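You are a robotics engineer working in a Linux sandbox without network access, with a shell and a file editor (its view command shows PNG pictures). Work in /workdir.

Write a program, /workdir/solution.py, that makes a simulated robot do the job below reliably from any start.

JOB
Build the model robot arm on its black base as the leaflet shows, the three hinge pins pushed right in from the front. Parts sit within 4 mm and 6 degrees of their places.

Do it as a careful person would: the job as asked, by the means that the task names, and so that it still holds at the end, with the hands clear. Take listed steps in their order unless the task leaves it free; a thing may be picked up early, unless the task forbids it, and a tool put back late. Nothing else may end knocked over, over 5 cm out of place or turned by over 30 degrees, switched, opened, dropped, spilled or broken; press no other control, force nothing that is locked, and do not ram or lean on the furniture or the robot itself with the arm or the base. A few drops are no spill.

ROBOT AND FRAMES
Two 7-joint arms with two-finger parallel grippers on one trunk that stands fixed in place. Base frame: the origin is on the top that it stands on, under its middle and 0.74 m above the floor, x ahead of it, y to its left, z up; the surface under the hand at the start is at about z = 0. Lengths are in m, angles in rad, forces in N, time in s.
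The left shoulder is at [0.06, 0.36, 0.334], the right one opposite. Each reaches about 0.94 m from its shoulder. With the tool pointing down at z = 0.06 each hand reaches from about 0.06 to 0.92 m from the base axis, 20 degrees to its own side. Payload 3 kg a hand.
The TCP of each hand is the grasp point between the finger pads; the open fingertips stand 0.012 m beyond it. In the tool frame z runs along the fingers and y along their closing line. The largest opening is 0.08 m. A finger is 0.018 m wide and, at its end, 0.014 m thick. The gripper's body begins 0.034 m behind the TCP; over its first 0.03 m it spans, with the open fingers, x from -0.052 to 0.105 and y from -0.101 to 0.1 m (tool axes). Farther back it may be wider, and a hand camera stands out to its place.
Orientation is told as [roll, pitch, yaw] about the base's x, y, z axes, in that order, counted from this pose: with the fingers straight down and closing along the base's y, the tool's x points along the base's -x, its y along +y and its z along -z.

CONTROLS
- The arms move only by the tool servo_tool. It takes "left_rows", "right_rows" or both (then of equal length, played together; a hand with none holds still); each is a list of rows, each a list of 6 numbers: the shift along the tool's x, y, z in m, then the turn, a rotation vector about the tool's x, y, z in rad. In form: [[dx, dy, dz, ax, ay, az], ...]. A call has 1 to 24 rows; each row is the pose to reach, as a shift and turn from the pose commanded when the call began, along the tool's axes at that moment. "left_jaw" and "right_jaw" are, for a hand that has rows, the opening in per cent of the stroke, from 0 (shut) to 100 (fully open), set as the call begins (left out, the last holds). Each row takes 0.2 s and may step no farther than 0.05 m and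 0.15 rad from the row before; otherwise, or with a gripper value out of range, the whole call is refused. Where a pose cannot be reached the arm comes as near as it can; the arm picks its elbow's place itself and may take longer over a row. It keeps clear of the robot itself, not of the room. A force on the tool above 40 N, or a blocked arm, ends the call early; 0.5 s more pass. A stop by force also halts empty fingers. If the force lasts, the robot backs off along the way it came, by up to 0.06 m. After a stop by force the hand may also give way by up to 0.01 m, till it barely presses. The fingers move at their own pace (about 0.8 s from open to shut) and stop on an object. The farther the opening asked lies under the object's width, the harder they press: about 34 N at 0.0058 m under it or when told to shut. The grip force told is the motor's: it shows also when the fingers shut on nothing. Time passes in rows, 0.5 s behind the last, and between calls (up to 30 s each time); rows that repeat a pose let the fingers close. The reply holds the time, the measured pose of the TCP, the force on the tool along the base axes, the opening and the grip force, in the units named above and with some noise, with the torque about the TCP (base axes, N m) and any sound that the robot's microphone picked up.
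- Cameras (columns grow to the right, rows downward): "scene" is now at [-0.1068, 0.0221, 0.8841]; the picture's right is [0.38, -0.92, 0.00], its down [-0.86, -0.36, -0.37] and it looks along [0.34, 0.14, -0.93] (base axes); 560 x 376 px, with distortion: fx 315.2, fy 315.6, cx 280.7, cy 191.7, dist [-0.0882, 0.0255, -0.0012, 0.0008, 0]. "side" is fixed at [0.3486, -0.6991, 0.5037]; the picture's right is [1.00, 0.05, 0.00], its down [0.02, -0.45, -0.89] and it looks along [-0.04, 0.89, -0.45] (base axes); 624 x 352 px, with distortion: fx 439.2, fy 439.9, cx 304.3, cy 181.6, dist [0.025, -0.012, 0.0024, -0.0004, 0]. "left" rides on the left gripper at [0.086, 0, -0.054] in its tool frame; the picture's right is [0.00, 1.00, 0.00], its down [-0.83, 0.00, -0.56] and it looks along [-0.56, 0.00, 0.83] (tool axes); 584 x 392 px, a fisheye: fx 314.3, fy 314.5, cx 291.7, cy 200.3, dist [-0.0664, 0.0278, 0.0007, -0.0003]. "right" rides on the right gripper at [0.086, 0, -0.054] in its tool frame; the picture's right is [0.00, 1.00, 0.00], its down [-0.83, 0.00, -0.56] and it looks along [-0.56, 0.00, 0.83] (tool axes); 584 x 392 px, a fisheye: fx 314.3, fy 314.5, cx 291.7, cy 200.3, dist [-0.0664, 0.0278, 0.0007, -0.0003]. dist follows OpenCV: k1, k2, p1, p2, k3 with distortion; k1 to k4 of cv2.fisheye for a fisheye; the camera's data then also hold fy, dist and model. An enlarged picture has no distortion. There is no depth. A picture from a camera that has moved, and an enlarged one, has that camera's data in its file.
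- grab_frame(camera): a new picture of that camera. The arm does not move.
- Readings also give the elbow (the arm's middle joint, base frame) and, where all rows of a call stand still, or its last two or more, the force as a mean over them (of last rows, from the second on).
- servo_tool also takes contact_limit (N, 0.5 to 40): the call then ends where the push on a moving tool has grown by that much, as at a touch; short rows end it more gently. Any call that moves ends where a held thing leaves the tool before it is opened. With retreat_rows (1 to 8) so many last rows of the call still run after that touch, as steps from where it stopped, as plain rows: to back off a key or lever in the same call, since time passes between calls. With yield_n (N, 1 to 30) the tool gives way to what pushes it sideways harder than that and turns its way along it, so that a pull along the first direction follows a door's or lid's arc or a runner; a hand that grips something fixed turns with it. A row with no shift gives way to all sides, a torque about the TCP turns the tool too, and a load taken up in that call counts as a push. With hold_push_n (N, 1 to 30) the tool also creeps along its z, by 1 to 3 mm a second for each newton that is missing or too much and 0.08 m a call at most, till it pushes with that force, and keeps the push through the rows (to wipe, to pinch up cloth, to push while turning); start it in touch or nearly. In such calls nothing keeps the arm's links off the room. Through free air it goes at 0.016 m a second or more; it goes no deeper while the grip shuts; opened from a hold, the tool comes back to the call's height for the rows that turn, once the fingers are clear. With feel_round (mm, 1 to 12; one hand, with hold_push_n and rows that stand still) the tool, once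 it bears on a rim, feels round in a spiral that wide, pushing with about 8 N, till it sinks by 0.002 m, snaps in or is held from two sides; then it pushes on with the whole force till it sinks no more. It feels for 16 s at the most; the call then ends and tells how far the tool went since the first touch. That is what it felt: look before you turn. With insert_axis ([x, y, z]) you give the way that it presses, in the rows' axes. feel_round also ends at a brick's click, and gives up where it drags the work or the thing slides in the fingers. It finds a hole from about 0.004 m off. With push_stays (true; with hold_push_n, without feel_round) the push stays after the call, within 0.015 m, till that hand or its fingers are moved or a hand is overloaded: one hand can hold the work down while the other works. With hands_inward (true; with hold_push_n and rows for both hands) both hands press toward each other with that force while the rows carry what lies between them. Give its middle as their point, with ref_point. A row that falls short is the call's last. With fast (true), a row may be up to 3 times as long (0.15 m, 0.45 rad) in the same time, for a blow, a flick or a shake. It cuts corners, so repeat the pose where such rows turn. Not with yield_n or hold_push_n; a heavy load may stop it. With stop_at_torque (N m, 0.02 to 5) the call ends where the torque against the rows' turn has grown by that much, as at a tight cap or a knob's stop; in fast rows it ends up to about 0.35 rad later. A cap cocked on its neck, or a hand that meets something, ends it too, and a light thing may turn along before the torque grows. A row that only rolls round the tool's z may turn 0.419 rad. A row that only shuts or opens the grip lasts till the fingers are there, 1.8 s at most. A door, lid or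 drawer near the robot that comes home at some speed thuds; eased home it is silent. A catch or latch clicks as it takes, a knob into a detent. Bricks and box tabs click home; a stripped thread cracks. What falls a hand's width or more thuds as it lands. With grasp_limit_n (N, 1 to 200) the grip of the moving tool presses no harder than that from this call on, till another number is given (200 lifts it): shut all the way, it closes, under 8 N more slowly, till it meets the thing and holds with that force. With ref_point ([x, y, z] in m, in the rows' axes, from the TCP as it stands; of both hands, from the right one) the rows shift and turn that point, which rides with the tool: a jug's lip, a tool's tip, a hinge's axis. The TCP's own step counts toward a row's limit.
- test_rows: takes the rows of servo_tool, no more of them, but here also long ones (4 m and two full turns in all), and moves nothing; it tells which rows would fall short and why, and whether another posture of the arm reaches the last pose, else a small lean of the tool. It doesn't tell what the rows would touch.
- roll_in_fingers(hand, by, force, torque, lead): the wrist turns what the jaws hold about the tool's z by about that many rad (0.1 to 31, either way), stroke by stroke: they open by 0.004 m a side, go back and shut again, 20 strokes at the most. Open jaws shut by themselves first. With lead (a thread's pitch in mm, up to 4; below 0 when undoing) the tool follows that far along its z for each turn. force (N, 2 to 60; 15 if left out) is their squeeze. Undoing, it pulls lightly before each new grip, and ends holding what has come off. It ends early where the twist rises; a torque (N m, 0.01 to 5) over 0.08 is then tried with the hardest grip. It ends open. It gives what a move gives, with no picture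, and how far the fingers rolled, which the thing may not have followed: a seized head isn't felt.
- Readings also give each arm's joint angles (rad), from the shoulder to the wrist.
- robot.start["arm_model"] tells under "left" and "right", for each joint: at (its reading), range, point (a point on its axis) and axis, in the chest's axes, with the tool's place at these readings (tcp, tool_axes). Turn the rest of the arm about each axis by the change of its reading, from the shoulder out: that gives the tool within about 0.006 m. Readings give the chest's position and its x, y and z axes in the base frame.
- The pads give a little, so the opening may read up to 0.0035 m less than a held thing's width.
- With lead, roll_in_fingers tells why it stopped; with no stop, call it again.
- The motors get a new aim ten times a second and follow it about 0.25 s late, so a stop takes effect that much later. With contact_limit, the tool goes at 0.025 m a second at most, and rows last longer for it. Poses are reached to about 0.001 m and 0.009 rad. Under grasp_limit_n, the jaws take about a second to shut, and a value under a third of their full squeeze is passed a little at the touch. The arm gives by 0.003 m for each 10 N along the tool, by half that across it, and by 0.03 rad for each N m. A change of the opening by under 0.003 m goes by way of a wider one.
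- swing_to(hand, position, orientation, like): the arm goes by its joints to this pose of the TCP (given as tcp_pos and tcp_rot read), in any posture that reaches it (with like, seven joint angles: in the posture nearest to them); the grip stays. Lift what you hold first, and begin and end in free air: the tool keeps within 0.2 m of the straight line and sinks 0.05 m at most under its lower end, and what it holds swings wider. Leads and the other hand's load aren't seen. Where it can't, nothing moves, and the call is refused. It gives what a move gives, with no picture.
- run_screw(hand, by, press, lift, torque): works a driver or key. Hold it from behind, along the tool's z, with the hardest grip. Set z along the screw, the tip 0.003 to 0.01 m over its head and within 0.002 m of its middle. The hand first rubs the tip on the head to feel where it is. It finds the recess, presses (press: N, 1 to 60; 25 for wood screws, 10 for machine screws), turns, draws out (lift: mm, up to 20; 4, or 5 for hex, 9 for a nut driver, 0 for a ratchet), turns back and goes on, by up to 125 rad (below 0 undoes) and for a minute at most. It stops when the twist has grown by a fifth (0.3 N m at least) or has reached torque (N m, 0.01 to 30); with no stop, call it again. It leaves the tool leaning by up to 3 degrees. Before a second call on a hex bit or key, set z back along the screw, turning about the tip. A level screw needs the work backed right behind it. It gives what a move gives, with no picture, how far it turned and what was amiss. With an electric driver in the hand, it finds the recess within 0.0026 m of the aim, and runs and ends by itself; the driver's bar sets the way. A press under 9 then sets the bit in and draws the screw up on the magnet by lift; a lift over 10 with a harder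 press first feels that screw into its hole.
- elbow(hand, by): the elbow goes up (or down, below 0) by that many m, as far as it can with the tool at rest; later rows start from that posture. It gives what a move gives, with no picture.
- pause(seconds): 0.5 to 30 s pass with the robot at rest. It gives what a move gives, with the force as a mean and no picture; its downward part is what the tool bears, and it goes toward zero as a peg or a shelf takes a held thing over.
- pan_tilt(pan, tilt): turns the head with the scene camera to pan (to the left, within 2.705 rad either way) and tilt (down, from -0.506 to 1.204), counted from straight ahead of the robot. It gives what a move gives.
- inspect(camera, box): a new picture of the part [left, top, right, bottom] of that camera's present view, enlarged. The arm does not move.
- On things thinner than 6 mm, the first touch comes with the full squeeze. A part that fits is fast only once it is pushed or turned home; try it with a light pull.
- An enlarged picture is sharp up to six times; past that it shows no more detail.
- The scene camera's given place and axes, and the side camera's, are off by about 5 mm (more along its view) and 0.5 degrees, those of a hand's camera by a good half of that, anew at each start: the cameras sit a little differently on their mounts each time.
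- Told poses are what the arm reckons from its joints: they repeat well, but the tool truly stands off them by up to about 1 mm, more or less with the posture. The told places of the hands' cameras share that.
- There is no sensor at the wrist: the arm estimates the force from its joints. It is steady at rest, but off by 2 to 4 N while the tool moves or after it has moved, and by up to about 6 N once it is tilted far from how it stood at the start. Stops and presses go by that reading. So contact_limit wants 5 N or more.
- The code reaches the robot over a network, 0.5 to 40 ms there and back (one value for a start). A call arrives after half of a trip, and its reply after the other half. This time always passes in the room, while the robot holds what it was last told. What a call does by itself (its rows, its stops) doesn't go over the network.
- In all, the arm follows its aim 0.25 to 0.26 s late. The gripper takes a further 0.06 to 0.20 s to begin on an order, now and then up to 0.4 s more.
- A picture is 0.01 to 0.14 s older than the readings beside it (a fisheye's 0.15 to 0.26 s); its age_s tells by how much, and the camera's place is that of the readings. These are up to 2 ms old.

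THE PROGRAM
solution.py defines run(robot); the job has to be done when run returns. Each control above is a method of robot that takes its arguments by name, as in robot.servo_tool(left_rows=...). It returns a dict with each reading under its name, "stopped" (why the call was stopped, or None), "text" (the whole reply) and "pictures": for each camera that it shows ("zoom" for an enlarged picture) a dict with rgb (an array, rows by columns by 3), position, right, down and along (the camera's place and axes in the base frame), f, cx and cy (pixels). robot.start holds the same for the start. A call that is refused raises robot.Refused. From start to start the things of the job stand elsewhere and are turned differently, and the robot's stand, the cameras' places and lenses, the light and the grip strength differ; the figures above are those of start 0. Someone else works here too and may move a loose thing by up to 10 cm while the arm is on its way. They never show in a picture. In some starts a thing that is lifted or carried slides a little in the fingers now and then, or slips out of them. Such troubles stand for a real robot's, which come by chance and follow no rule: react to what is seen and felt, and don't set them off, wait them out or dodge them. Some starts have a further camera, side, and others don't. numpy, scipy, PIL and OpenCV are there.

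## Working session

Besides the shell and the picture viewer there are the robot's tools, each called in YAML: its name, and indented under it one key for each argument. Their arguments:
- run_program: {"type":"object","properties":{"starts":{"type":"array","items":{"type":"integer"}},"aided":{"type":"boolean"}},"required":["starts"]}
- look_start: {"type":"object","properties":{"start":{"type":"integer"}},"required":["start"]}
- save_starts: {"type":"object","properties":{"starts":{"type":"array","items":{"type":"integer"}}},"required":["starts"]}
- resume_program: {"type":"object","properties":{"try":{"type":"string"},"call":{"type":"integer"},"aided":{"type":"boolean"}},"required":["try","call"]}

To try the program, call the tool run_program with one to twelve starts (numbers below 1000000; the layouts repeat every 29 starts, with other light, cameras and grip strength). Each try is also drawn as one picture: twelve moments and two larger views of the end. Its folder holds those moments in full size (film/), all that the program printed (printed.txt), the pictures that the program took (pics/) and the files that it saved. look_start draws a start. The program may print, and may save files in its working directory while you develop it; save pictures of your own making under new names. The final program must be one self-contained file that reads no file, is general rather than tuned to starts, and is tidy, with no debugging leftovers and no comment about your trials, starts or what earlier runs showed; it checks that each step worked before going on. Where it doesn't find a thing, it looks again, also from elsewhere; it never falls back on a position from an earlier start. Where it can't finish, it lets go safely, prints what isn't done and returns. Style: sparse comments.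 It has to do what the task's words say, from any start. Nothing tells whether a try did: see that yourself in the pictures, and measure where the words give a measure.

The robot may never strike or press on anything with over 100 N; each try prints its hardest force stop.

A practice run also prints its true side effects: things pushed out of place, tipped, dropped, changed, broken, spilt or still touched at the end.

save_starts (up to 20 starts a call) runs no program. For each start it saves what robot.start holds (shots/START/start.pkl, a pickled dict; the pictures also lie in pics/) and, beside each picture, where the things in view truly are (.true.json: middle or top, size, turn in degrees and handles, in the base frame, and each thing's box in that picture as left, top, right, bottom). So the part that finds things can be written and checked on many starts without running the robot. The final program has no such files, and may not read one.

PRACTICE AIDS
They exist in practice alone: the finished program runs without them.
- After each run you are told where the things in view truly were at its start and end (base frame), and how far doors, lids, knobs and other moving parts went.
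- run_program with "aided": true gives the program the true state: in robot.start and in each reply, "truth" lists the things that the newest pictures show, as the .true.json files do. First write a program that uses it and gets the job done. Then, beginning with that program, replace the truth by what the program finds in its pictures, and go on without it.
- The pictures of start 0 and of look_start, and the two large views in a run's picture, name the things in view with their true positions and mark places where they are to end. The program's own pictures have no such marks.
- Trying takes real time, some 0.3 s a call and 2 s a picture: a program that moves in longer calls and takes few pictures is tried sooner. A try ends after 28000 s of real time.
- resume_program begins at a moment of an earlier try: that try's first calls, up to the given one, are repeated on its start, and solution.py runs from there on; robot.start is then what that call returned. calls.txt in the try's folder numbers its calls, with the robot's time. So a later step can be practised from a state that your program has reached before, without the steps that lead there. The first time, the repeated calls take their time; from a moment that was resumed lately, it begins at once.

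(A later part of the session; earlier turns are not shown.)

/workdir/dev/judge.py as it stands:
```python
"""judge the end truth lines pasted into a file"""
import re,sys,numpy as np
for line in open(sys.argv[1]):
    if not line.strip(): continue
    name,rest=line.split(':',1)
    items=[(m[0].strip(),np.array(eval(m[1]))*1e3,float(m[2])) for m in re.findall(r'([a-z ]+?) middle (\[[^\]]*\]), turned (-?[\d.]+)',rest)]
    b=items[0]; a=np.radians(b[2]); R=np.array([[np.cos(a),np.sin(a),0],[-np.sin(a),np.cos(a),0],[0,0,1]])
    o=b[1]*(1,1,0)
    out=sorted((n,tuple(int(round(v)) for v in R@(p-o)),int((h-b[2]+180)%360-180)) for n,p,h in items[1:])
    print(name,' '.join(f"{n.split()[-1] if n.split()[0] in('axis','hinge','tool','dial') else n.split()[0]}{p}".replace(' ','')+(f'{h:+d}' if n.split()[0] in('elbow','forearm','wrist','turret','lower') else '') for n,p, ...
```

run_program:
  starts: [1041,1013,1017,1018,1019,1027]

```text
start 1041: the program ran to its end; ended at 1153 s after 848 calls; force stops 0; side effects: none; picture: runs/043_start1041/film.png
truly, at the start (base frame, m): model base middle [0.328, 0.13, 0.032], turned -100.0 degrees; dial ring middle [0.313, -0.018, 0.005], turned -106.0 degrees; turret middle [0.121, 0.148, 0.035], turned -161.0 degrees; lower arm middle [0.383, 0.282, 0.01], turned -82.0 degrees; elbow housing middle [0.211, 0.413, 0.045], turned 124.0 degrees; forearm middle [0.165, -0.031, 0.016], turned -112.0 degrees; wrist housing middle [0.189, -0.215, 0.018], turned 133.0 degrees; hinge pin middle [0.315, -0.131, 0.014], turned -75.0 degrees; hinge pin middle [0.329, -0.18, 0.014], turned -75.0 degrees; hinge pin middle [0.341, -0.227, 0.014], turned -75.0 degrees; axis motor middle [0.598, -0.31, 0.02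], turned -159.0 degrees; axis motor middle [0.059, -0.143, 0.02], turned -27.0 degrees; axis motor middle [0.453, 0.182, 0.02], turned -109.0 degrees; tool flange middle [0.426, 0.011, 0.018], turned 1.0 degrees; stylus middle [0.415, -0.318, 0.046], turned -92.0 degrees; leaflet middle [0.634, 0.121, 0.133], turned -88.0 degrees
truly, at the end (base frame, m): model base middle [0.328, 0.13, 0.032], turned -100.0 degrees; dial ring middle [0.327, 0.125, 0.041], turned 171.0 degrees; turret middle [0.327, 0.124, 0.081], turned 81.0 degrees; lower arm middle [0.327, 0.124, 0.127], turned -99.0 degrees; elbow housing middle [0.331, 0.145, 0.186], turned -99.0 degrees; forearm middle [0.32, 0.075, 0.198], turned -98.0 degrees; wrist housing middle [0.312, 0.018, 0.194], turned -98.0 degrees; hinge pin middle [0.322, 0.124, 0.158], turned -99.0 degrees; hinge pin middle [0.31, 0.039, 0.195], turned -98.0 degrees; hinge pin middle [0.322, 0.125, 0.096], turned -99.0 degrees; axis motor middle [0.337, 0.176, 0.028], turned -5.0 degrees; axis motor middle [0.327, 0.12, 0.241], turned 52.0 degrees; axis motor middle [0.335, 0.173, 0.208], turned -20.0 degrees; tool flange middle [0.31, 0.0, 0.204], turned -74.0 degrees; stylus middle [0.31, 0.001, 0.198], turned -86.0 degrees

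start 1013: the program ran to its end; ended at 1104 s after 814 calls; force stops 0; side effects: none; picture: runs/043_start1013/film.png
truly, at the start (base frame, m): model base middle [0.356, 0.174, 0.032], turned 89.0 degrees; dial ring middle [0.479, 0.42, 0.005], turned 82.0 degrees; turret middle [0.25, 0.459, 0.035], turned 38.0 degrees; lower arm middle [0.341, 0.318, 0.01], turned -122.0 degrees; elbow housing middle [0.2, 0.275, 0.045], turned -43.0 degrees; forearm middle [0.095, 0.168, 0.016], turned -120.0 degrees; wrist housing middle [0.125, -0.062, 0.018], turned 127.0 degrees; hinge pin middle [0.33, 0.008, 0.014], turned -99.0 degrees; hinge pin middle [0.322, -0.043, 0.014], turned -99.0 degrees; hinge pin middle [0.314, -0.091, 0.014], turned -99.0 degrees; axis motor middle [0.286, 0.069, 0.02], turned 58.0 degrees; axis motor middle [0.462, 0.053, 0.02], turned -50.0 degrees; axis motor middle [0.354, 0.074, 0.02], turned -110.0 degrees; tool flange middle [0.389, -0.273, 0.018], turned -43.0 degrees; stylus middle [0.405, -0.197, 0.046], turned -90.0 degrees; leaflet middle [0.632, 0.095, 0.133], turned -87.0 degrees
truly, at the end (base frame, m): model base middle [0.356, 0.174, 0.032], turned 89.0 degrees; dial ring middle [0.356, 0.18, 0.041], turned 90.0 degrees; turret middle [0.356, 0.18, 0.081], turned -91.0 degrees; lower arm middle [0.356, 0.18, 0.127], turned -91.0 degrees; elbow housing middle [0.356, 0.158, 0.186], turned 89.0 degrees; forearm middle [0.357, 0.229, 0.198], turned 89.0 degrees; wrist housing middle [0.358, 0.286, 0.195], turned 89.0 degrees; hinge pin middle [0.363, 0.265, 0.196], turned 88.0 degrees; hinge pin middle [0.361, 0.18, 0.158], turned 90.0 degrees; hinge pin middle [0.362, 0.18, 0.095], turned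 89.0 degrees; axis motor middle [0.355, 0.129, 0.208], turned -147.0 degrees; axis motor middle [0.356, 0.183, 0.24], turned 54.0 degrees; axis motor middle [0.356, 0.128, 0.028], turned -167.0 degrees; tool flange middle [0.358, 0.304, 0.205], turned -149.0 degrees; stylus middle [0.358, 0.303, 0.199], turned -123.0 degrees
Setback: the left hand did not get through: stopped in row 8 (left hand): the held thing left the tool; the commanded pose is now the measured one

start 1017: the program ran to its end; ended at 1144 s after 931 calls; force stops 0; side effects: none; picture: runs/043_start1017/film.png
truly, at the start (base frame, m): model base middle [0.377, 0.2, 0.032], turned -9.0 degrees; dial ring middle [0.251, 0.047, 0.005], turned -83.0 degrees; turret middle [0.217, 0.311, 0.035], turned 74.0 degrees; lower arm middle [0.388, 0.319, 0.01], turned -95.0 degrees; elbow housing middle [0.26, 0.471, 0.045], turned 141.0 degrees; forearm middle [0.194, 0.169, 0.016], turned 104.0 degrees; wrist housing middle [0.148, -0.211, 0.018], turned -62.0 degrees; hinge pin middle [0.216, -0.028, 0.014], turned -95.0 degrees; hinge pin middle [0.212, -0.079, 0.014], turned -95.0 degrees; hinge pin middle [0.208, -0.128, 0.014], turned -95.0 degrees; axis motor middle [0.432, 0.098, 0.02], turned 70.0 degrees; axis motor middle [0.095, 0.053, 0.02], turned 126.0 degrees; axis motor middle [0.501, -0.215, 0.02], turned 9.0 degrees; tool flange middle [0.281, -0.173, 0.018], turned -72.0 degrees; stylus middle [0.403, -0.24, 0.046], turned -93.0 degrees; leaflet middle [0.622, 0.11, 0.133], turned -83.0 degrees
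truly, at the end (base frame, m): model base middle [0.377, 0.2, 0.032], turned -9.0 degrees; dial ring middle [0.383, 0.199, 0.041], turned -99.0 degrees; turret middle [0.383, 0.199, 0.081], turned -9.0 degrees; lower arm middle [0.383, 0.199, 0.127], turned 171.0 degrees; elbow housing middle [0.362, 0.202, 0.186], turned -9.0 degrees; forearm middle [0.432, 0.191, 0.198], turned -8.0 degrees; wrist housing middle [0.488, 0.183, 0.194], turned -8.0 degrees; hinge pin middle [0.382, 0.194, 0.096], turned -9.0 degrees; hinge pin middle [0.383, 0.194, 0.158], turned -9.0 degrees; hinge pin middle [0.468, 0.181, 0.195], turned -9.0 degrees; axis motor middle [0.386, 0.199, 0.241], turned 141.0 degrees; axis motor middle [0.331, 0.208, 0.028], turned -133.0 degrees; axis motor middle [0.333, 0.207, 0.208], turned 37.0 degrees; tool flange middle [0.506, 0.181, 0.205], turned -49.0 degrees; stylus middle [0.506, 0.181, 0.198], turned -106.0 degrees
Setback: the forearm does not go in

start 1018: the program ran to its end; ended at 1292 s after 1043 calls; force stops 0; side effects: none; picture: runs/043_start1018/film.png
truly, at the start (base frame, m): model base middle [0.28, 0.094, 0.032], turned -96.0 degrees; dial ring middle [0.136, 0.09, 0.005], turned -85.0 degrees; turret middle [0.4, 0.1, 0.035], turned -122.0 degrees; lower arm middle [0.335, 0.228, 0.01], turned -77.0 degrees; elbow housing middle [0.172, 0.261, 0.045], turned -117.0 degrees; forearm middle [0.133, -0.065, 0.016], turned -17.0 degrees; wrist housing middle [0.094, -0.173, 0.018], turned 80.0 degrees; hinge pin middle [0.269, -0.158, 0.014], turned -113.0 degrees; hinge pin middle [0.249, -0.205, 0.014], turned -113.0 degrees; hinge pin middle [0.23, -0.25, 0.014], turned -113.0 degrees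; axis motor middle [0.421, -0.352, 0.02], turned 125.0 degrees; axis motor middle [0.238, -0.024, 0.02], turned 60.0 degrees; axis motor middle [0.438, -0.069, 0.02], turned -151.0 degrees; tool flange middle [0.481, -0.278, 0.018], turned -179.0 degrees; stylus middle [0.355, -0.297, 0.046], turned -90.0 degrees; leaflet middle [0.586, 0.083, 0.133], turned -88.0 degrees
truly, at the end (base frame, m): model base middle [0.28, 0.094, 0.032], turned -96.0 degrees; dial ring middle [0.279, 0.088, 0.041], turned 85.0 degrees; turret middle [0.279, 0.089, 0.081], turned 85.0 degrees; lower arm middle [0.279, 0.088, 0.127], turned 85.0 degrees; elbow housing middle [0.281, 0.109, 0.186], turned -95.0 degrees; forearm middle [0.274, 0.039, 0.198], turned -95.0 degrees; wrist housing middle [0.269, -0.017, 0.194], turned -95.0 degrees; hinge pin middle [0.274, 0.089, 0.096], turned -95.0 degrees; hinge pin middle [0.274, 0.088, 0.158], turned -94.0 degrees; hinge pin middle [0.265, 0.003, 0.195], turned -96.0 degrees; axis motor middle [0.283, 0.138, 0.208], turned 19.0 degrees; axis motor middle [0.285, 0.14, 0.028], turned -120.0 degrees; axis motor middle [0.279, 0.085, 0.241], turned -92.0 degrees; tool flange middle [0.267, -0.035, 0.205], turned 141.0 degrees; stylus middle [0.267, -0.035, 0.198], turned -120.0 degrees
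Setback: the wrist pin had to be pushed clear

start 1019: the program ran to its end; ended at 1073 s after 775 calls; force stops 0; side effects: none; picture: runs/043_start1019/film.png
truly, at the start (base frame, m): model base middle [0.29, 0.138, 0.032], turned -87.0 degrees; dial ring middle [0.156, 0.259, 0.005], turned -1.0 degrees; turret middle [0.464, 0.399, 0.035], turned -112.0 degrees; lower arm middle [0.444, 0.204, 0.01], turned -54.0 degrees; elbow housing middle [0.339, 0.39, 0.045], turned 157.0 degrees; forearm middle [0.298, 0.283, 0.016], turned 35.0 degrees; wrist housing middle [0.234, -0.218, 0.018], turned -50.0 degrees; hinge pin middle [0.344, -0.04, 0.014], turned -88.0 degrees; hinge pin middle [0.346, -0.091, 0.014], turned -88.0 degrees; hinge pin middle [0.348, -0.14, 0.014], turned -88.0 degrees; axis motor middle [0.223, -0.144, 0.02], turned -2.0 degrees; axis motor middle [0.45, 0.063, 0.02], turned 45.0 degrees; axis motor middle [0.191, 0.117, 0.02], turned -31.0 degrees; tool flange middle [0.203, -0.073, 0.018], turned 66.0 degrees; stylus middle [0.419, -0.242, 0.046], turned -101.0 degrees; leaflet middle [0.62, 0.062, 0.133], turned -92.0 degrees
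truly, at the end (base frame, m): model base middle [0.29, 0.138, 0.032], turned -87.0 degrees; dial ring middle [0.291, 0.133, 0.041], turned 93.0 degrees; turret middle [0.29, 0.132, 0.081], turned -87.0 degrees; lower arm middle [0.29, 0.132, 0.127], turned -86.0 degrees; elbow housing middle [0.289, 0.154, 0.186], turned -86.0 degrees; forearm middle [0.294, 0.083, 0.198], turned -86.0 degrees; wrist housing middle [0.298, 0.027, 0.195], turned -86.0 degrees; hinge pin middle [0.286, 0.131, 0.158], turned -86.0 degrees; hinge pin middle [0.285, 0.132, 0.095], turned -87.0 degrees; hinge pin middle [0.292, 0.046, 0.196], turned -85.0 degrees; axis motor middle [0.288, 0.184, 0.028], turned 52.0 degrees; axis motor middle [0.287, 0.183, 0.208], turned 180.0 degrees; axis motor middle [0.291, 0.13, 0.24], turned 71.0 degrees; tool flange middle [0.3, 0.009, 0.205], turned 61.0 degrees; stylus middle [0.3, 0.009, 0.199], turned -77.0 degrees
Setback: the forearm is not where it should be

start 1027: the program ran to its end; ended at 1203 s after 854 calls; force stops 0; side effects: none; picture: runs/043_start1027/film.png
truly, at the start (base frame, m): model base middle [0.3, 0.085, 0.032], turned 0.0 degrees; dial ring middle [0.136, 0.056, 0.005], turned 128.0 degrees; turret middle [0.207, 0.299, 0.035], turned 71.0 degrees; lower arm middle [0.367, 0.223, 0.01], turned -92.0 degrees; elbow housing middle [0.371, 0.321, 0.045], turned 161.0 degrees; forearm middle [0.443, 0.085, 0.016], turned -84.0 degrees; wrist housing middle [0.204, -0.078, 0.018], turned -122.0 degrees; hinge pin middle [0.32, -0.088, 0.014], turned -111.0 degrees; hinge pin middle [0.301, -0.135, 0.014], turned -111.0 degrees; hinge pin middle [0.284, -0.181, 0.014], turned -111.0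 degrees; axis motor middle [0.497, -0.299, 0.02], turned 150.0 degrees; axis motor middle [0.517, -0.137, 0.02], turned 48.0 degrees; axis motor middle [0.455, -0.022, 0.02], turned 166.0 degrees; tool flange middle [0.317, -0.018, 0.018], turned -29.0 degrees; stylus middle [0.405, -0.297, 0.046], turned -90.0 degrees; leaflet middle [0.641, 0.119, 0.133], turned -93.0 degrees
truly, at the end (base frame, m): model base middle [0.3, 0.085, 0.032], turned 0.0 degrees; dial ring middle [0.306, 0.085, 0.041], turned -180.0 degrees; turret middle [0.306, 0.085, 0.081], turned -180.0 degrees; lower arm middle [0.306, 0.085, 0.127], turned 1.0 degrees; elbow housing middle [0.284, 0.085, 0.186], turned 1.0 degrees; forearm middle [0.355, 0.086, 0.198], turned 1.0 degrees; wrist housing middle [0.412, 0.088, 0.194], turned 1.0 degrees; hinge pin middle [0.392, 0.082, 0.195], turned 0.0 degrees; hinge pin middle [0.307, 0.08, 0.158], turned 0.0 degrees; hinge pin middle [0.306, 0.08, 0.096], turned 0.0 degrees; axis motor middle [0.254, 0.086, 0.028], turned 48.0 degrees; axis motor middle [0.309, 0.085, 0.241], turned 109.0 degrees; axis motor middle [0.255, 0.085, 0.208], turned 167.0 degrees; tool flange middle [0.43, 0.088, 0.205], turned -71.0 degrees; stylus middle [0.429, 0.088, 0.198], turned -41.0 degrees
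Setback: the right arm was stopped: stopped (right hand): the held thing left the tool; the commanded pose is now the measured one
```

```bash
cd /workdir; cat > /tmp/t43.txt <<'E'
1014: model base middle [0.315, 0.106, 0.032], turned -90.0 degrees; dial ring middle [0.315, 0.1, 0.041], turned 0.0 degrees; turret middle [0.315, 0.1, 0.081], turned 90.0 degrees; lower arm middle [0.315, 0.1, 0.127], turned 90.0 degrees; elbow housing middle [0.315, 0.121, 0.186], turned -90.0 degrees; forearm middle [0.316, 0.051, 0.198], turned -89.0 degrees; wrist housing middle [0.317, -0.006, 0.195], turned -89.0 degrees; hinge pin middle [0.311, 0.014, 0.195], turned -89.0 degrees; hinge pin middle [0.31, 0.1, 0.096], turned -89.0 degrees; hinge pin middle [0.31, 0.099, 0.158], turned -88.0 degrees; axis motor middle [0.315, 0.151, 0.208], turned -53.0 degrees; axis motor middle [0.315, 0.097, 0.24], turned 85.0 degrees; axis motor middle [0.315, 0.152, 0.028], turned -62.0 degrees; tool flange middle [0.317, -0.024, 0.205], turned -140.0 degrees; stylus middle [0.317, -0.023, 0.199], turned -125.0 degrees
1015: model base middle [0.298, 0.176, 0.032], turned -122.0 degrees; dial ring middle [0.295, 0.171, 0.041], turned -121.0 degrees; turret middle [0.295, 0.17, 0.081], turned -122.0 degrees; lower arm middle [0.294, 0.17, 0.127], turned -122.0 degrees; elbow housing middle [0.306, 0.188, 0.186], turned -122.0 degrees; forearm middle [0.269, 0.128, 0.198], turned -121.0 degrees; wrist housing middle [0.239, 0.079, 0.194], turned -121.0 degrees; hinge pin middle [0.29, 0.172, 0.158], turned -122.0 degrees; hinge pin middle [0.29, 0.173, 0.096], turned -120.0 degrees; hinge pin middle [0.245, 0.099, 0.195], turned -121.0 degrees; axis motor middle [0.321, 0.212, 0.208], turned 22.0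 degrees; axis motor middle [0.292, 0.166, 0.241], turned -34.0 degrees; axis motor middle [0.322, 0.215, 0.028], turned 37.0 degrees; tool flange middle [0.23, 0.063, 0.204], turned 6.0 degrees; stylus middle [0.23, 0.064, 0.198], turned -73.0 degrees
1016: model base middle [0.326, -0.006, 0.032], turned -173.0 degrees; dial ring middle [0.32, -0.007, 0.041], turned -173.0 degrees; turret middle [0.319, -0.006, 0.081], turned 7.0 degrees; lower arm middle [0.319, -0.006, 0.127], turned 7.0 degrees; elbow housing middle [0.341, -0.004, 0.186], turned -173.0 degrees; forearm middle [0.271, -0.012, 0.198], turned -173.0 degrees; wrist housing middle [0.215, -0.02, 0.195], turned -173.0 degrees; hinge pin middle [0.319, -0.001, 0.095], turned -174.0 degrees; hinge pin middle [0.234, -0.012, 0.196], turned -173.0 degrees; hinge pin middle [0.318, -0.002, 0.158], turned -173.0 degrees; axis motor middle [0.371, -0.001, 0.028], turned 124.0 degrees; axis motor middle [0.37, -0.001, 0.208], turned -25.0 degrees; axis motor middle [0.317, -0.007, 0.24], turned 98.0 degrees; tool flange middle [0.197, -0.022, 0.206], turned 89.0 degrees; stylus middle [0.197, -0.022, 0.199], turned 32.0 degrees
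1020: model base middle [0.354, 0.21, 0.032], turned -19.0 degrees; dial ring middle [0.359, 0.208, 0.041], turned -110.0 degrees; turret middle [0.36, 0.208, 0.081], turned -19.0 degrees; lower arm middle [0.36, 0.208, 0.127], turned 161.0 degrees; elbow housing middle [0.34, 0.214, 0.186], turned -19.0 degrees; forearm middle [0.407, 0.191, 0.198], turned -19.0 degrees; wrist housing middle [0.461, 0.173, 0.194], turned -19.0 degrees; hinge pin middle [0.358, 0.203, 0.096], turned -21.0 degrees; hinge pin middle [0.44, 0.175, 0.195], turned -20.0 degrees; hinge pin middle [0.359, 0.203, 0.158], turned -19.0 degrees; axis motor middle [0.364, 0.206, 0.241], turned -116.0 degrees; axis motor middle [0.311, 0.226, 0.028], turned -146.0 degrees; axis motor middle [0.313, 0.224, 0.208], turned -160.0 degrees; tool flange middle [0.478, 0.167, 0.204], turned -21.0 degrees; stylus middle [0.477, 0.167, 0.198], turned -153.0 degrees
1028: model base middle [0.268, 0.049, 0.032], turned -115.0 degrees; dial ring middle [0.265, 0.044, 0.041], turned -114.0 degrees; turret middle [0.265, 0.044, 0.081], turned -114.0 degrees; lower arm middle [0.265, 0.044, 0.127], turned 66.0 degrees; elbow housing middle [0.274, 0.064, 0.186], turned -114.0 degrees; forearm middle [0.246, -0.001, 0.198], turned -113.0 degrees; wrist housing middle [0.223, -0.053, 0.195], turned -113.0 degrees; hinge pin middle [0.261, 0.046, 0.095], turned -114.0 degrees; hinge pin middle [0.26, 0.045, 0.158], turned -114.0 degrees; hinge pin middle [0.226, -0.033, 0.196], turned -114.0 degrees; axis motor middle [0.287, 0.091, 0.028], turned -53.0 degrees; axis motor middle [0.264, 0.041, 0.24], turned -74.0 degrees; axis motor middle [0.286, 0.09, 0.208], turned -109.0 degrees; tool flange middle [0.216, -0.07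, 0.205], turned -125.0 degrees; stylus middle [0.216, -0.07, 0.199], turned -69.0 degrees
1041: model base middle [0.328, 0.13, 0.032], turned -100.0 degrees; dial ring middle [0.327, 0.125, 0.041], turned 171.0 degrees; turret middle [0.327, 0.124, 0.081], turned 81.0 degrees; lower arm middle [0.327, 0.124, 0.127], turned -99.0 degrees; elbow housing middle [0.331, 0.145, 0.186], turned -99.0 degrees; forearm middle [0.32, 0.075, 0.198], turned -98.0 degrees; wrist housing middle [0.312, 0.018, 0.194], turned -98.0 degrees; hinge pin middle [0.322, 0.124, 0.158], turned -99.0 degrees; hinge pin middle [0.31, 0.039, 0.195], turned -98.0 degrees; hinge pin middle [0.322, 0.125, 0.096], turned -99.0 degrees; axis motor middle [0.337, 0.176, 0.028], turned -5.0 degrees; axis motor middle [0.327, 0.12, 0.241], turned 52.0 degrees; axis motor middle [0.335, 0.173, 0.208], turned -20.0 degrees; tool flange middle [0.31, 0.0, 0.204], turned -74.0 degrees; stylus middle [0.31, 0.001, 0.198], turned -86.0 degrees
1013: model base middle [0.356, 0.174, 0.032], turned 89.0 degrees; dial ring middle [0.356, 0.18, 0.041], turned 90.0 degrees; turret middle [0.356, 0.18, 0.081], turned -91.0 degrees; lower arm middle [0.356, 0.18, 0.127], turned -91.0 degrees; elbow housing middle [0.356, 0.158, 0.186], turned 89.0 degrees; forearm middle [0.357, 0.229, 0.198], turned 89.0 degrees; wrist housing middle [0.358, 0.286, 0.195], turned 89.0 degrees; hinge pin middle [0.363, 0.265, 0.196], turned 88.0 degrees; hinge pin middle [0.361, 0.18, 0.158], turned 90.0 degrees; hinge pin middle [0.362, 0.18, 0.095], turned 89.0 degrees; axis motor middle [0.355, 0.129, 0.208], turned -147.0 degrees; axis motor middle [0.356, 0.183, 0.24], turned 54.0 degrees; axis motor middle [0.356, 0.128, 0.028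], turned -167.0 degrees; tool flange middle [0.358, 0.304, 0.205], turned -149.0 degrees; stylus middle [0.358, 0.303, 0.199], turned -123.0 degrees
1017: model base middle [0.377, 0.2, 0.032], turned -9.0 degrees; dial ring middle [0.383, 0.199, 0.041], turned -99.0 degrees; turret middle [0.383, 0.199, 0.081], turned -9.0 degrees; lower arm middle [0.383, 0.199, 0.127], turned 171.0 degrees; elbow housing middle [0.362, 0.202, 0.186], turned -9.0 degrees; forearm middle [0.432, 0.191, 0.198], turned -8.0 degrees; wrist housing middle [0.488, 0.183, 0.194], turned -8.0 degrees; hinge pin middle [0.382, 0.194, 0.096], turned -9.0 degrees; hinge pin middle [0.383, 0.194, 0.158], turned -9.0 degrees; hinge pin middle [0.468, 0.181, 0.195], turned -9.0 degrees; axis motor middle [0.386, 0.199, 0.241], turned 141.0 degrees; axis motor middle [0.331, 0.208, 0.028], turned -133.0 degrees; axis motor middle [0.333, 0.207, 0.208], turned 37.0 degrees; tool flange middle [0.506, 0.181, 0.205], turned -49.0 degrees; stylus middle [0.506, 0.181, 0.198], turned -106.0 degrees
1018: model base middle [0.28, 0.094, 0.032], turned -96.0 degrees; dial ring middle [0.279, 0.088, 0.041], turned 85.0 degrees; turret middle [0.279, 0.089, 0.081], turned 85.0 degrees; lower arm middle [0.279, 0.088, 0.127], turned 85.0 degrees; elbow housing middle [0.281, 0.109, 0.186], turned -95.0 degrees; forearm middle [0.274, 0.039, 0.198], turned -95.0 degrees; wrist housing middle [0.269, -0.017, 0.194], turned -95.0 degrees; hinge pin middle [0.274, 0.089, 0.096], turned -95.0 degrees; hinge pin middle [0.274, 0.088, 0.158], turned -94.0 degrees; hinge pin middle [0.265, 0.003, 0.195], turned -96.0 degrees; axis motor middle [0.283, 0.138, 0.208], turned 19.0 degrees; axis motor middle [0.285, 0.14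, 0.028], turned -120.0 degrees; axis motor middle [0.279, 0.085, 0.241], turned -92.0 degrees; tool flange middle [0.267, -0.035, 0.205], turned 141.0 degrees; stylus middle [0.267, -0.035, 0.198], turned -120.0 degrees
1019: model base middle [0.29, 0.138, 0.032], turned -87.0 degrees; dial ring middle [0.291, 0.133, 0.041], turned 93.0 degrees; turret middle [0.29, 0.132, 0.081], turned -87.0 degrees; lower arm middle [0.29, 0.132, 0.127], turned -86.0 degrees; elbow housing middle [0.289, 0.154, 0.186], turned -86.0 degrees; forearm middle [0.294, 0.083, 0.198], turned -86.0 degrees; wrist housing middle [0.298, 0.027, 0.195], turned -86.0 degrees; hinge pin middle [0.286, 0.131, 0.158], turned -86.0 degrees; hinge pin middle [0.285, 0.132, 0.095], turned -87.0 degrees; hinge pin middle [0.292, 0.046, 0.196], turned -85.0 degrees; axis motor middle [0.288, 0.184, 0.028], turned 52.0 degrees; axis motor middle [0.287, 0.183, 0.208], turned 180.0 degrees; axis motor middle [0.291, 0.13, 0.24], turned 71.0 degrees; tool flange middle [0.3, 0.009, 0.205], turned 61.0 degrees; stylus middle [0.3, 0.009, 0.199], turned -77.0 degrees
1027: model base middle [0.3, 0.085, 0.032], turned 0.0 degrees; dial ring middle [0.306, 0.085, 0.041], turned -180.0 degrees; turret middle [0.306, 0.085, 0.081], turned -180.0 degrees; lower arm middle [0.306, 0.085, 0.127], turned 1.0 degrees; elbow housing middle [0.284, 0.085, 0.186], turned 1.0 degrees; forearm middle [0.355, 0.086, 0.198], turned 1.0 degrees; wrist housing middle [0.412, 0.088, 0.194], turned 1.0 degrees; hinge pin middle [0.392, 0.082, 0.195], turned 0.0 degrees; hinge pin middle [0.307, 0.08, 0.158], turned 0.0 degrees; hinge pin middle [0.306, 0.08, 0.096], turned 0.0 degrees; axis motor middle [0.254, 0.086, 0.028],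 turned 48.0 degrees; axis motor middle [0.309, 0.085, 0.241], turned 109.0 degrees; axis motor middle [0.255, 0.085, 0.208], turned 167.0 degrees; tool flange middle [0.43, 0.088, 0.205], turned -71.0 degrees; stylus middle [0.429, 0.088, 0.198], turned -41.0 degrees
E
python dev/judge.py /tmp/t43.txt; cmp solution.py /tmp/final_B.py && echo same
```

```text
1014 motor(-46,0,28) motor(-45,0,208) motor(9,0,240) ring(6,0,41) elbow(-15,0,186)+0 forearm(55,1,198)+1 pin(6,-5,96) pin(7,-5,158) pin(92,-4,195) lower(6,0,127)-180 stylus(129,2,199) flange(130,2,205) turret(6,0,81)-180 wrist(112,2,195)+1
1015 motor(-46,0,28) motor(-43,0,208) motor(12,0,241) ring(6,0,41) elbow(-14,0,186)+0 forearm(56,1,198)+1 pin(7,-5,96) pin(8,-5,158) pin(93,-4,195) lower(7,0,127)+0 stylus(131,2,198) flange(132,2,204) turret(7,1,81)+0 wrist(114,1,194)+1
1016 motor(-45,1,28) motor(-44,0,208) motor(9,0,240) ring(6,0,41) elbow(-15,0,186)+0 forearm(55,-1,198)+0 pin(6,-6,95) pin(7,-5,158) pin(92,-5,196) lower(7,-1,127)-180 stylus(130,0,199) flange(130,0,206) turret(7,-1,81)-180 wrist(112,0,195)+0
1020 motor(-46,1,28) motor(-43,0,208) motor(11,-1,241) ring(5,0,41) elbow(-15,-1,186)+0 forearm(56,-1,198)+0 pin(6,-5,96) pin(7,-5,158) pin(93,-5,195) lower(6,0,127)-180 stylus(130,-1,198) flange(131,0,204) turret(6,0,81)+0 wrist(113,0,194)+0
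1028 motor(-46,-1,28) motor(-45,-1,208) motor(9,0,240) ring(6,-1,41) elbow(-16,-1,186)+1 forearm(55,1,198)+2 pin(6,-5,95) pin(7,-6,158) pin(92,-3,196) lower(6,-1,127)-179 stylus(130,3,199) flange(130,3,205) turret(6,-1,81)+1 wrist(111,2,195)+2
1041 motor(-47,1,28) motor(-44,-1,208) motor(10,1,241) ring(5,0,41) elbow(-15,0,186)+1 forearm(56,2,198)+2 pin(6,-5,96) pin(7,-5,158) pin(93,-2,195) lower(6,0,127)+1 stylus(130,5,198) flange(131,5,204) turret(6,0,81)-179 wrist(113,4,194)+2
1013 motor(-46,-1,28) motor(-45,0,208) motor(9,0,240) ring(6,0,41) elbow(-16,0,186)+0 forearm(55,0,198)+0 pin(6,-6,95) pin(6,-5,158) pin(91,-5,196) lower(6,0,127)-180 stylus(129,0,199) flange(130,0,205) turret(6,0,81)-180 wrist(112,0,195)+0
1017 motor(-47,1,28) motor(-45,0,208) motor(9,0,241) ring(6,0,41) elbow(-15,0,186)+0 forearm(56,0,198)+1 pin(6,-5,96) pin(7,-5,158) pin(93,-5,195) lower(6,0,127)-180 stylus(130,1,198) flange(130,1,205) turret(6,0,81)+0 wrist(112,1,194)+1
1018 motor(-46,0,28) motor(-44,-2,208) motor(9,0,241) ring(6,0,41) elbow(-15,-1,186)+1 forearm(55,0,198)+1 pin(6,-5,96) pin(7,-5,158) pin(92,-5,195) lower(6,0,127)-179 stylus(130,1,198) flange(130,1,205) turret(5,0,81)-179 wrist(112,1,194)+1
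1019 motor(-46,0,28) motor(-45,-1,208) motor(8,1,240) ring(5,1,41) elbow(-16,0,186)+1 forearm(55,1,198)+1 pin(6,-5,95) pin(7,-4,158) pin(92,-3,196) lower(6,0,127)+1 stylus(129,3,199) flange(129,3,205) turret(6,0,81)+0 wrist(111,2,195)+1
1027 motor(-46,1,28) motor(-45,0,208) motor(9,0,241) ring(6,0,41) elbow(-16,0,186)+1 forearm(55,1,198)+1 pin(6,-5,96) pin(7,-5,158) pin(92,-3,195) lower(6,0,127)+1 stylus(129,3,198) flange(130,3,205) turret(6,0,81)-180 wrist(112,3,194)+1
same
```

run_program:
  starts: [1021,1022,1023,1024,1025,1026]

```text
start 1021: the program ran to its end; ended at 1246 s after 884 calls; force stops 0; side effects: none; picture: runs/044_start1021/film.png
truly, at the start (base frame, m): model base middle [0.392, 0.197, 0.032], turned -180.0 degrees; dial ring middle [0.323, 0.459, 0.005], turned 6.0 degrees; turret middle [0.169, 0.249, 0.035], turned -15.0 degrees; lower arm middle [0.393, 0.316, 0.01], turned -59.0 degrees; elbow housing middle [0.183, 0.436, 0.045], turned 105.0 degrees; forearm middle [0.177, 0.087, 0.016], turned 3.0 degrees; wrist housing middle [0.241, 0.014, 0.018], turned -12.0 degrees; hinge pin middle [0.335, -0.016, 0.014], turned -90.0 degrees; hinge pin middle [0.335, -0.067, 0.014], turned -90.0 degrees; hinge pin middle [0.335, -0.116, 0.014], turned -90.0 degrees; axis motor middle [0.37, -0.263, 0.02], turned -57.0 degrees; axis motor middle [0.551, -0.053, 0.02], turned -66.0 degrees; axis motor middle [0.255, -0.179, 0.02], turned -171.0 degrees; tool flange middle [0.28, 0.163, 0.018], turned 2.0 degrees; stylus middle [0.415, -0.189, 0.046], turned -90.0 degrees; leaflet middle [0.628, 0.215, 0.133], turned -84.0 degrees
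truly, at the end (base frame, m): model base middle [0.389, 0.193, 0.032], turned 125.0 degrees; dial ring middle [0.386, 0.198, 0.041], turned -144.0 degrees; turret middle [0.386, 0.198, 0.081], turned -54.0 degrees; lower arm middle [0.385, 0.199, 0.127], turned -54.0 degrees; elbow housing middle [0.398, 0.181, 0.186], turned 126.0 degrees; forearm middle [0.355, 0.238, 0.198], turned 127.0 degrees; wrist housing middle [0.321, 0.283, 0.194], turned 127.0 degrees; hinge pin middle [0.389, 0.202, 0.158], turned 126.0 degrees; hinge pin middle [0.337, 0.27, 0.195], turned 127.0 degrees; hinge pin middle [0.39, 0.201, 0.096], turned 126.0 degrees; axis motor middle [0.383, 0.201, 0.241], turned -110.0 degrees; axis motor middle [0.416, 0.156, 0.028], turned 13.0 degrees; axis motor middle [0.414, 0.157, 0.208], turned 177.0 degrees; tool flange middle [0.31, 0.297, 0.205], turned -12.0 degrees; stylus middle [0.31, 0.297, 0.198], turned -85.0 degrees
Setback: the tool flange is not where it should be

start 1022: the program ran to its end; ended at 1138 s after 977 calls; force stops 0; side effects: none; picture: runs/044_start1022/film.png
truly, at the start (base frame, m): model base middle [0.315, 0.072, 0.032], turned -79.0 degrees; dial ring middle [0.257, 0.291, 0.005], turned -160.0 degrees; turret middle [0.137, 0.229, 0.035], turned -159.0 degrees; lower arm middle [0.263, 0.191, 0.01], turned -89.0 degrees; elbow housing middle [0.365, 0.363, 0.045], turned 58.0 degrees; forearm middle [0.456, 0.141, 0.016], turned 158.0 degrees; wrist housing middle [0.189, 0.054, 0.018], turned -61.0 degrees; hinge pin middle [0.205, -0.1, 0.014], turned -70.0 degrees; hinge pin middle [0.222, -0.148, 0.014], turned -70.0 degrees; hinge pin middle [0.239, -0.194, 0.014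], turned -70.0 degrees; axis motor middle [0.324, -0.34, 0.02], turned -177.0 degrees; axis motor middle [0.44, -0.016, 0.02], turned 155.0 degrees; axis motor middle [0.513, -0.183, 0.02], turned -108.0 degrees; tool flange middle [0.24, -0.302, 0.018], turned 145.0 degrees; stylus middle [0.396, -0.309, 0.046], turned -90.0 degrees; leaflet middle [0.649, 0.145, 0.133], turned -86.0 degrees
truly, at the end (base frame, m): model base middle [0.315, 0.072, 0.032], turned -79.0 degrees; dial ring middle [0.316, 0.066, 0.041], turned 102.0 degrees; turret middle [0.316, 0.066, 0.081], turned 102.0 degrees; lower arm middle [0.316, 0.066, 0.127], turned -77.0 degrees; elbow housing middle [0.312, 0.087, 0.186], turned -77.0 degrees; forearm middle [0.328, 0.018, 0.198], turned -77.0 degrees; wrist housing middle [0.341, -0.037, 0.195], turned -77.0 degrees; hinge pin middle [0.311, 0.065, 0.095], turned -78.0 degrees; hinge pin middle [0.312, 0.064, 0.158], turned -77.0 degrees; hinge pin middle [0.331, -0.019, 0.196], turned -77.0 degrees; axis motor middle [0.305, 0.116, 0.208], turned 11.0 degrees; axis motor middle [0.317, 0.063, 0.24], turned -179.0 degrees; axis motor middle [0.306, 0.117, 0.028], turned -121.0 degrees; tool flange middle [0.346, -0.054, 0.206], turned -156.0 degrees; stylus middle [0.346, -0.054, 0.199], turned -170.0 degrees
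Setback: the turret does not go in
Setback: the axis motor is not where it should be

start 1023: the program ran to its end; ended at 1065 s after 822 calls; force stops 0; side effects: none; picture: runs/044_start1023/film.png
truly, at the start (base frame, m): model base middle [0.328, 0.19, 0.032], turned -80.0 degrees; dial ring middle [0.446, 0.442, 0.005], turned 127.0 degrees; turret middle [0.221, 0.445, 0.035], turned -28.0 degrees; lower arm middle [0.408, 0.334, 0.01], turned -90.0 degrees; elbow housing middle [0.154, 0.148, 0.045], turned 121.0 degrees; forearm middle [0.058, -0.171, 0.016], turned -160.0 degrees; wrist housing middle [0.281, 0.061, 0.018], turned 28.0 degrees; hinge pin middle [0.333, -0.044, 0.014], turned -90.0 degrees; hinge pin middle [0.333, -0.095, 0.014], turned -90.0 degrees; hinge pin middle [0.333, -0.144, 0.014], turned -90.0 degrees; axis motor middle [0.547, -0.11, 0.02], turned -68.0 degrees; axis motor middle [0.279, -0.225, 0.02], turned -54.0 degrees; axis motor middle [0.154, -0.073, 0.02], turned 179.0 degrees; tool flange middle [0.365, -0.324, 0.018], turned 18.0 degrees; stylus middle [0.405, -0.247, 0.046], turned -90.0 degrees; parts rack middle [0.405, -0.125, 0.018], turned -90.0 degrees
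truly, at the end (base frame, m): model base middle [0.328, 0.19, 0.032], turned -80.0 degrees; dial ring middle [0.33, 0.184, 0.041], turned -80.0 degrees; turret middle [0.33, 0.184, 0.081], turned -80.0 degrees; lower arm middle [0.33, 0.183, 0.127], turned 101.0 degrees; elbow housing middle [0.325, 0.205, 0.186], turned -79.0 degrees; forearm middle [0.339, 0.135, 0.198], turned -79.0 degrees; wrist housing middle [0.35, 0.08, 0.194], turned -79.0 degrees; hinge pin middle [0.324, 0.182, 0.158], turned -77.0 degrees; hinge pin middle [0.324, 0.183, 0.096], turned -79.0 degrees; hinge pin middle [0.341, 0.098, 0.195], turned -79.0 degrees; axis motor middle [0.33, 0.181, 0.24], turned -48.0 degrees; axis motor middle [0.32, 0.233, 0.208], turned -90.0 degrees; axis motor middle [0.32, 0.235, 0.028], turned -104.0 degrees; tool flange middle [0.354, 0.062, 0.205], turned 82.0 degrees; stylus middle [0.354, 0.062, 0.198], turned -110.0 degrees
Setback: the forearm or its seat does not look as it should

start 1024: the program ran to its end; ended at 1236 s after 863 calls; force stops 0; side effects: none; picture: runs/044_start1024/film.png
truly, at the start (base frame, m): model base middle [0.341, 0.09, 0.032], turned -54.0 degrees; dial ring middle [0.2, 0.12, 0.005], turned -75.0 degrees; turret middle [0.221, 0.443, 0.035], turned 91.0 degrees; lower arm middle [0.292, 0.273, 0.01], turned -90.0 degrees; elbow housing middle [0.172, 0.29, 0.045], turned 80.0 degrees; forearm middle [0.48, -0.365, 0.016], turned -5.0 degrees; wrist housing middle [0.025, -0.153, 0.018], turned -73.0 degrees; hinge pin middle [0.324, -0.103, 0.014], turned -88.0 degrees; hinge pin middle [0.326, -0.153, 0.014], turned -88.0 degrees; hinge pin middle [0.327, -0.203, 0.014],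 turned -88.0 degrees; axis motor middle [0.256, -0.2, 0.02], turned -4.0 degrees; axis motor middle [0.161, -0.068, 0.02], turned -114.0 degrees; axis motor middle [0.474, -0.146, 0.02], turned -175.0 degrees; tool flange middle [0.273, -0.027, 0.018], turned 173.0 degrees; stylus middle [0.394, -0.27, 0.046], turned -89.0 degrees; leaflet middle [0.596, 0.151, 0.133], turned -100.0 degrees
truly, at the end (base frame, m): model base middle [0.341, 0.09, 0.032], turned -54.0 degrees; dial ring middle [0.345, 0.085, 0.041], turned 36.0 degrees; turret middle [0.345, 0.085, 0.081], turned 126.0 degrees; lower arm middle [0.345, 0.085, 0.127], turned 126.0 degrees; elbow housing middle [0.332, 0.103, 0.186], turned -54.0 degrees; forearm middle [0.374, 0.046, 0.198], turned -53.0 degrees; wrist housing middle [0.408, 0.0, 0.195], turned -53.0 degrees; hinge pin middle [0.392, 0.013, 0.196], turned -54.0 degrees; hinge pin middle [0.341, 0.082, 0.095], turned -53.0 degrees; hinge pin middle [0.341, 0.082, 0.158], turned -53.0 degrees; axis motor middle [0.315, 0.126, 0.208], turned 117.0 degrees; axis motor middle [0.314, 0.127, 0.028], turned -39.0 degrees; axis motor middle [0.346, 0.083, 0.24], turned 156.0 degrees; tool flange middle [0.419, -0.014, 0.206], turned 76.0 degrees; stylus middle [0.419, -0.014, 0.199], turned -142.0 degrees

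start 1025: the program ran to its end; ended at 1252 s after 894 calls; force stops 0; side effects: none; picture: runs/044_start1025/film.png
truly, at the start (base frame, m): model base middle [0.332, 0.032, 0.032], turned 176.0 degrees; dial ring middle [0.164, 0.211, 0.005], turned -39.0 degrees; turret middle [0.416, 0.305, 0.035], turned 89.0 degrees; lower arm middle [0.379, 0.191, 0.01], turned -96.0 degrees; elbow housing middle [0.335, 0.312, 0.045], turned -84.0 degrees; forearm middle [0.11, -0.068, 0.016], turned -60.0 degrees; wrist housing middle [0.213, -0.278, 0.018], turned -157.0 degrees; hinge pin middle [0.338, -0.181, 0.014], turned -103.0 degrees; hinge pin middle [0.327, -0.231, 0.014], turned -103.0 degrees; hinge pin middle [0.316, -0.279, 0.014], turned -103.0 degrees; axis motor middle [0.298, 0.132, 0.02], turned 76.0 degrees; axis motor middle [0.347, -0.395, 0.02], turned -91.0 degrees; axis motor middle [0.474, -0.171, 0.014], turned -78.0 degrees; tool flange middle [0.21, -0.361, 0.018], turned -104.0 degrees; stylus middle [0.444, -0.354, 0.046], turned -81.0 degrees; leaflet middle [0.585, 0.073, 0.133], turned -89.0 degrees
truly, at the end (base frame, m): model base middle [0.332, 0.03, 0.032], turned 149.0 degrees; dial ring middle [0.327, 0.033, 0.041], turned -30.0 degrees; turret middle [0.327, 0.033, 0.081], turned -30.0 degrees; lower arm middle [0.326, 0.033, 0.127], turned 151.0 degrees; elbow housing middle [0.345, 0.022, 0.186], turned 151.0 degrees; forearm middle [0.283, 0.056, 0.198], turned 152.0 degrees; wrist housing middle [0.233, 0.082, 0.194], turned 152.0 degrees; hinge pin middle [0.329, 0.038, 0.096], turned 150.0 degrees; hinge pin middle [0.328, 0.038, 0.158], turned 151.0 degrees; hinge pin middle [0.253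, 0.078, 0.195], turned 151.0 degrees; axis motor middle [0.372, 0.006, 0.028], turned -30.0 degrees; axis motor middle [0.371, 0.009, 0.208], turned 127.0 degrees; axis motor middle [0.324, 0.035, 0.24], turned -80.0 degrees; tool flange middle [0.217, 0.091, 0.205], turned -139.0 degrees; stylus middle [0.217, 0.09, 0.198], turned 5.0 degrees

start 1026: the program ran to its end; ended at 1132 s after 875 calls; force stops 0; side effects: none; picture: runs/044_start1026/film.png
truly, at the start (base frame, m): model base middle [0.334, 0.09, 0.032], turned -81.0 degrees; dial ring middle [0.181, 0.269, 0.005], turned 176.0 degrees; turret middle [0.132, 0.086, 0.035], turned -70.0 degrees; lower arm middle [0.375, 0.222, 0.01], turned -87.0 degrees; elbow housing middle [0.325, 0.386, 0.045], turned -49.0 degrees; forearm middle [0.24, -0.185, 0.016], turned -96.0 degrees; wrist housing middle [0.172, -0.15, 0.018], turned -89.0 degrees; hinge pin middle [0.322, -0.024, 0.014], turned -88.0 degrees; hinge pin middle [0.323, -0.074, 0.014], turned -88.0 degrees; hinge pin middle [0.325, -0.123, 0.014], turned -88.0 degrees; axis motor middle [0.18, -0.326, 0.02], turned 120.0 degrees; axis motor middle [0.467, -0.137, 0.02], turned 65.0 degrees; axis motor middle [0.431, 0.06, 0.02], turned 24.0 degrees; tool flange middle [0.521, -0.192, 0.018], turned -55.0 degrees; stylus middle [0.399, -0.272, 0.046], turned -91.0 degrees; leaflet middle [0.647, 0.14, 0.133], turned -87.0 degrees
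truly, at the end (base frame, m): model base middle [0.334, 0.09, 0.032], turned -81.0 degrees; dial ring middle [0.335, 0.083, 0.041], turned -172.0 degrees; turret middle [0.335, 0.084, 0.081], turned 99.0 degrees; lower arm middle [0.335, 0.083, 0.127], turned 99.0 degrees; elbow housing middle [0.332, 0.105, 0.186], turned -81.0 degrees; forearm middle [0.343, 0.035, 0.198], turned -81.0 degrees; wrist housing middle [0.353, -0.021, 0.195], turned -81.0 degrees; hinge pin middle [0.33, 0.082, 0.158], turned -81.0 degrees; hinge pin middle [0.33, 0.083, 0.096], turned -81.0 degrees; hinge pin middle [0.344, -0.002, 0.195], turned -81.0 degrees; axis motor middle [0.336, 0.081, 0.24], turned 28.0 degrees; axis motor middle [0.327, 0.134, 0.208], turned 170.0 degrees; axis motor middle [0.328, 0.135, 0.028], turned -160.0 degrees; tool flange middle [0.356, -0.039, 0.205], turned -104.0 degrees; stylus middle [0.356, -0.039, 0.199], turned -140.0 degrees
```

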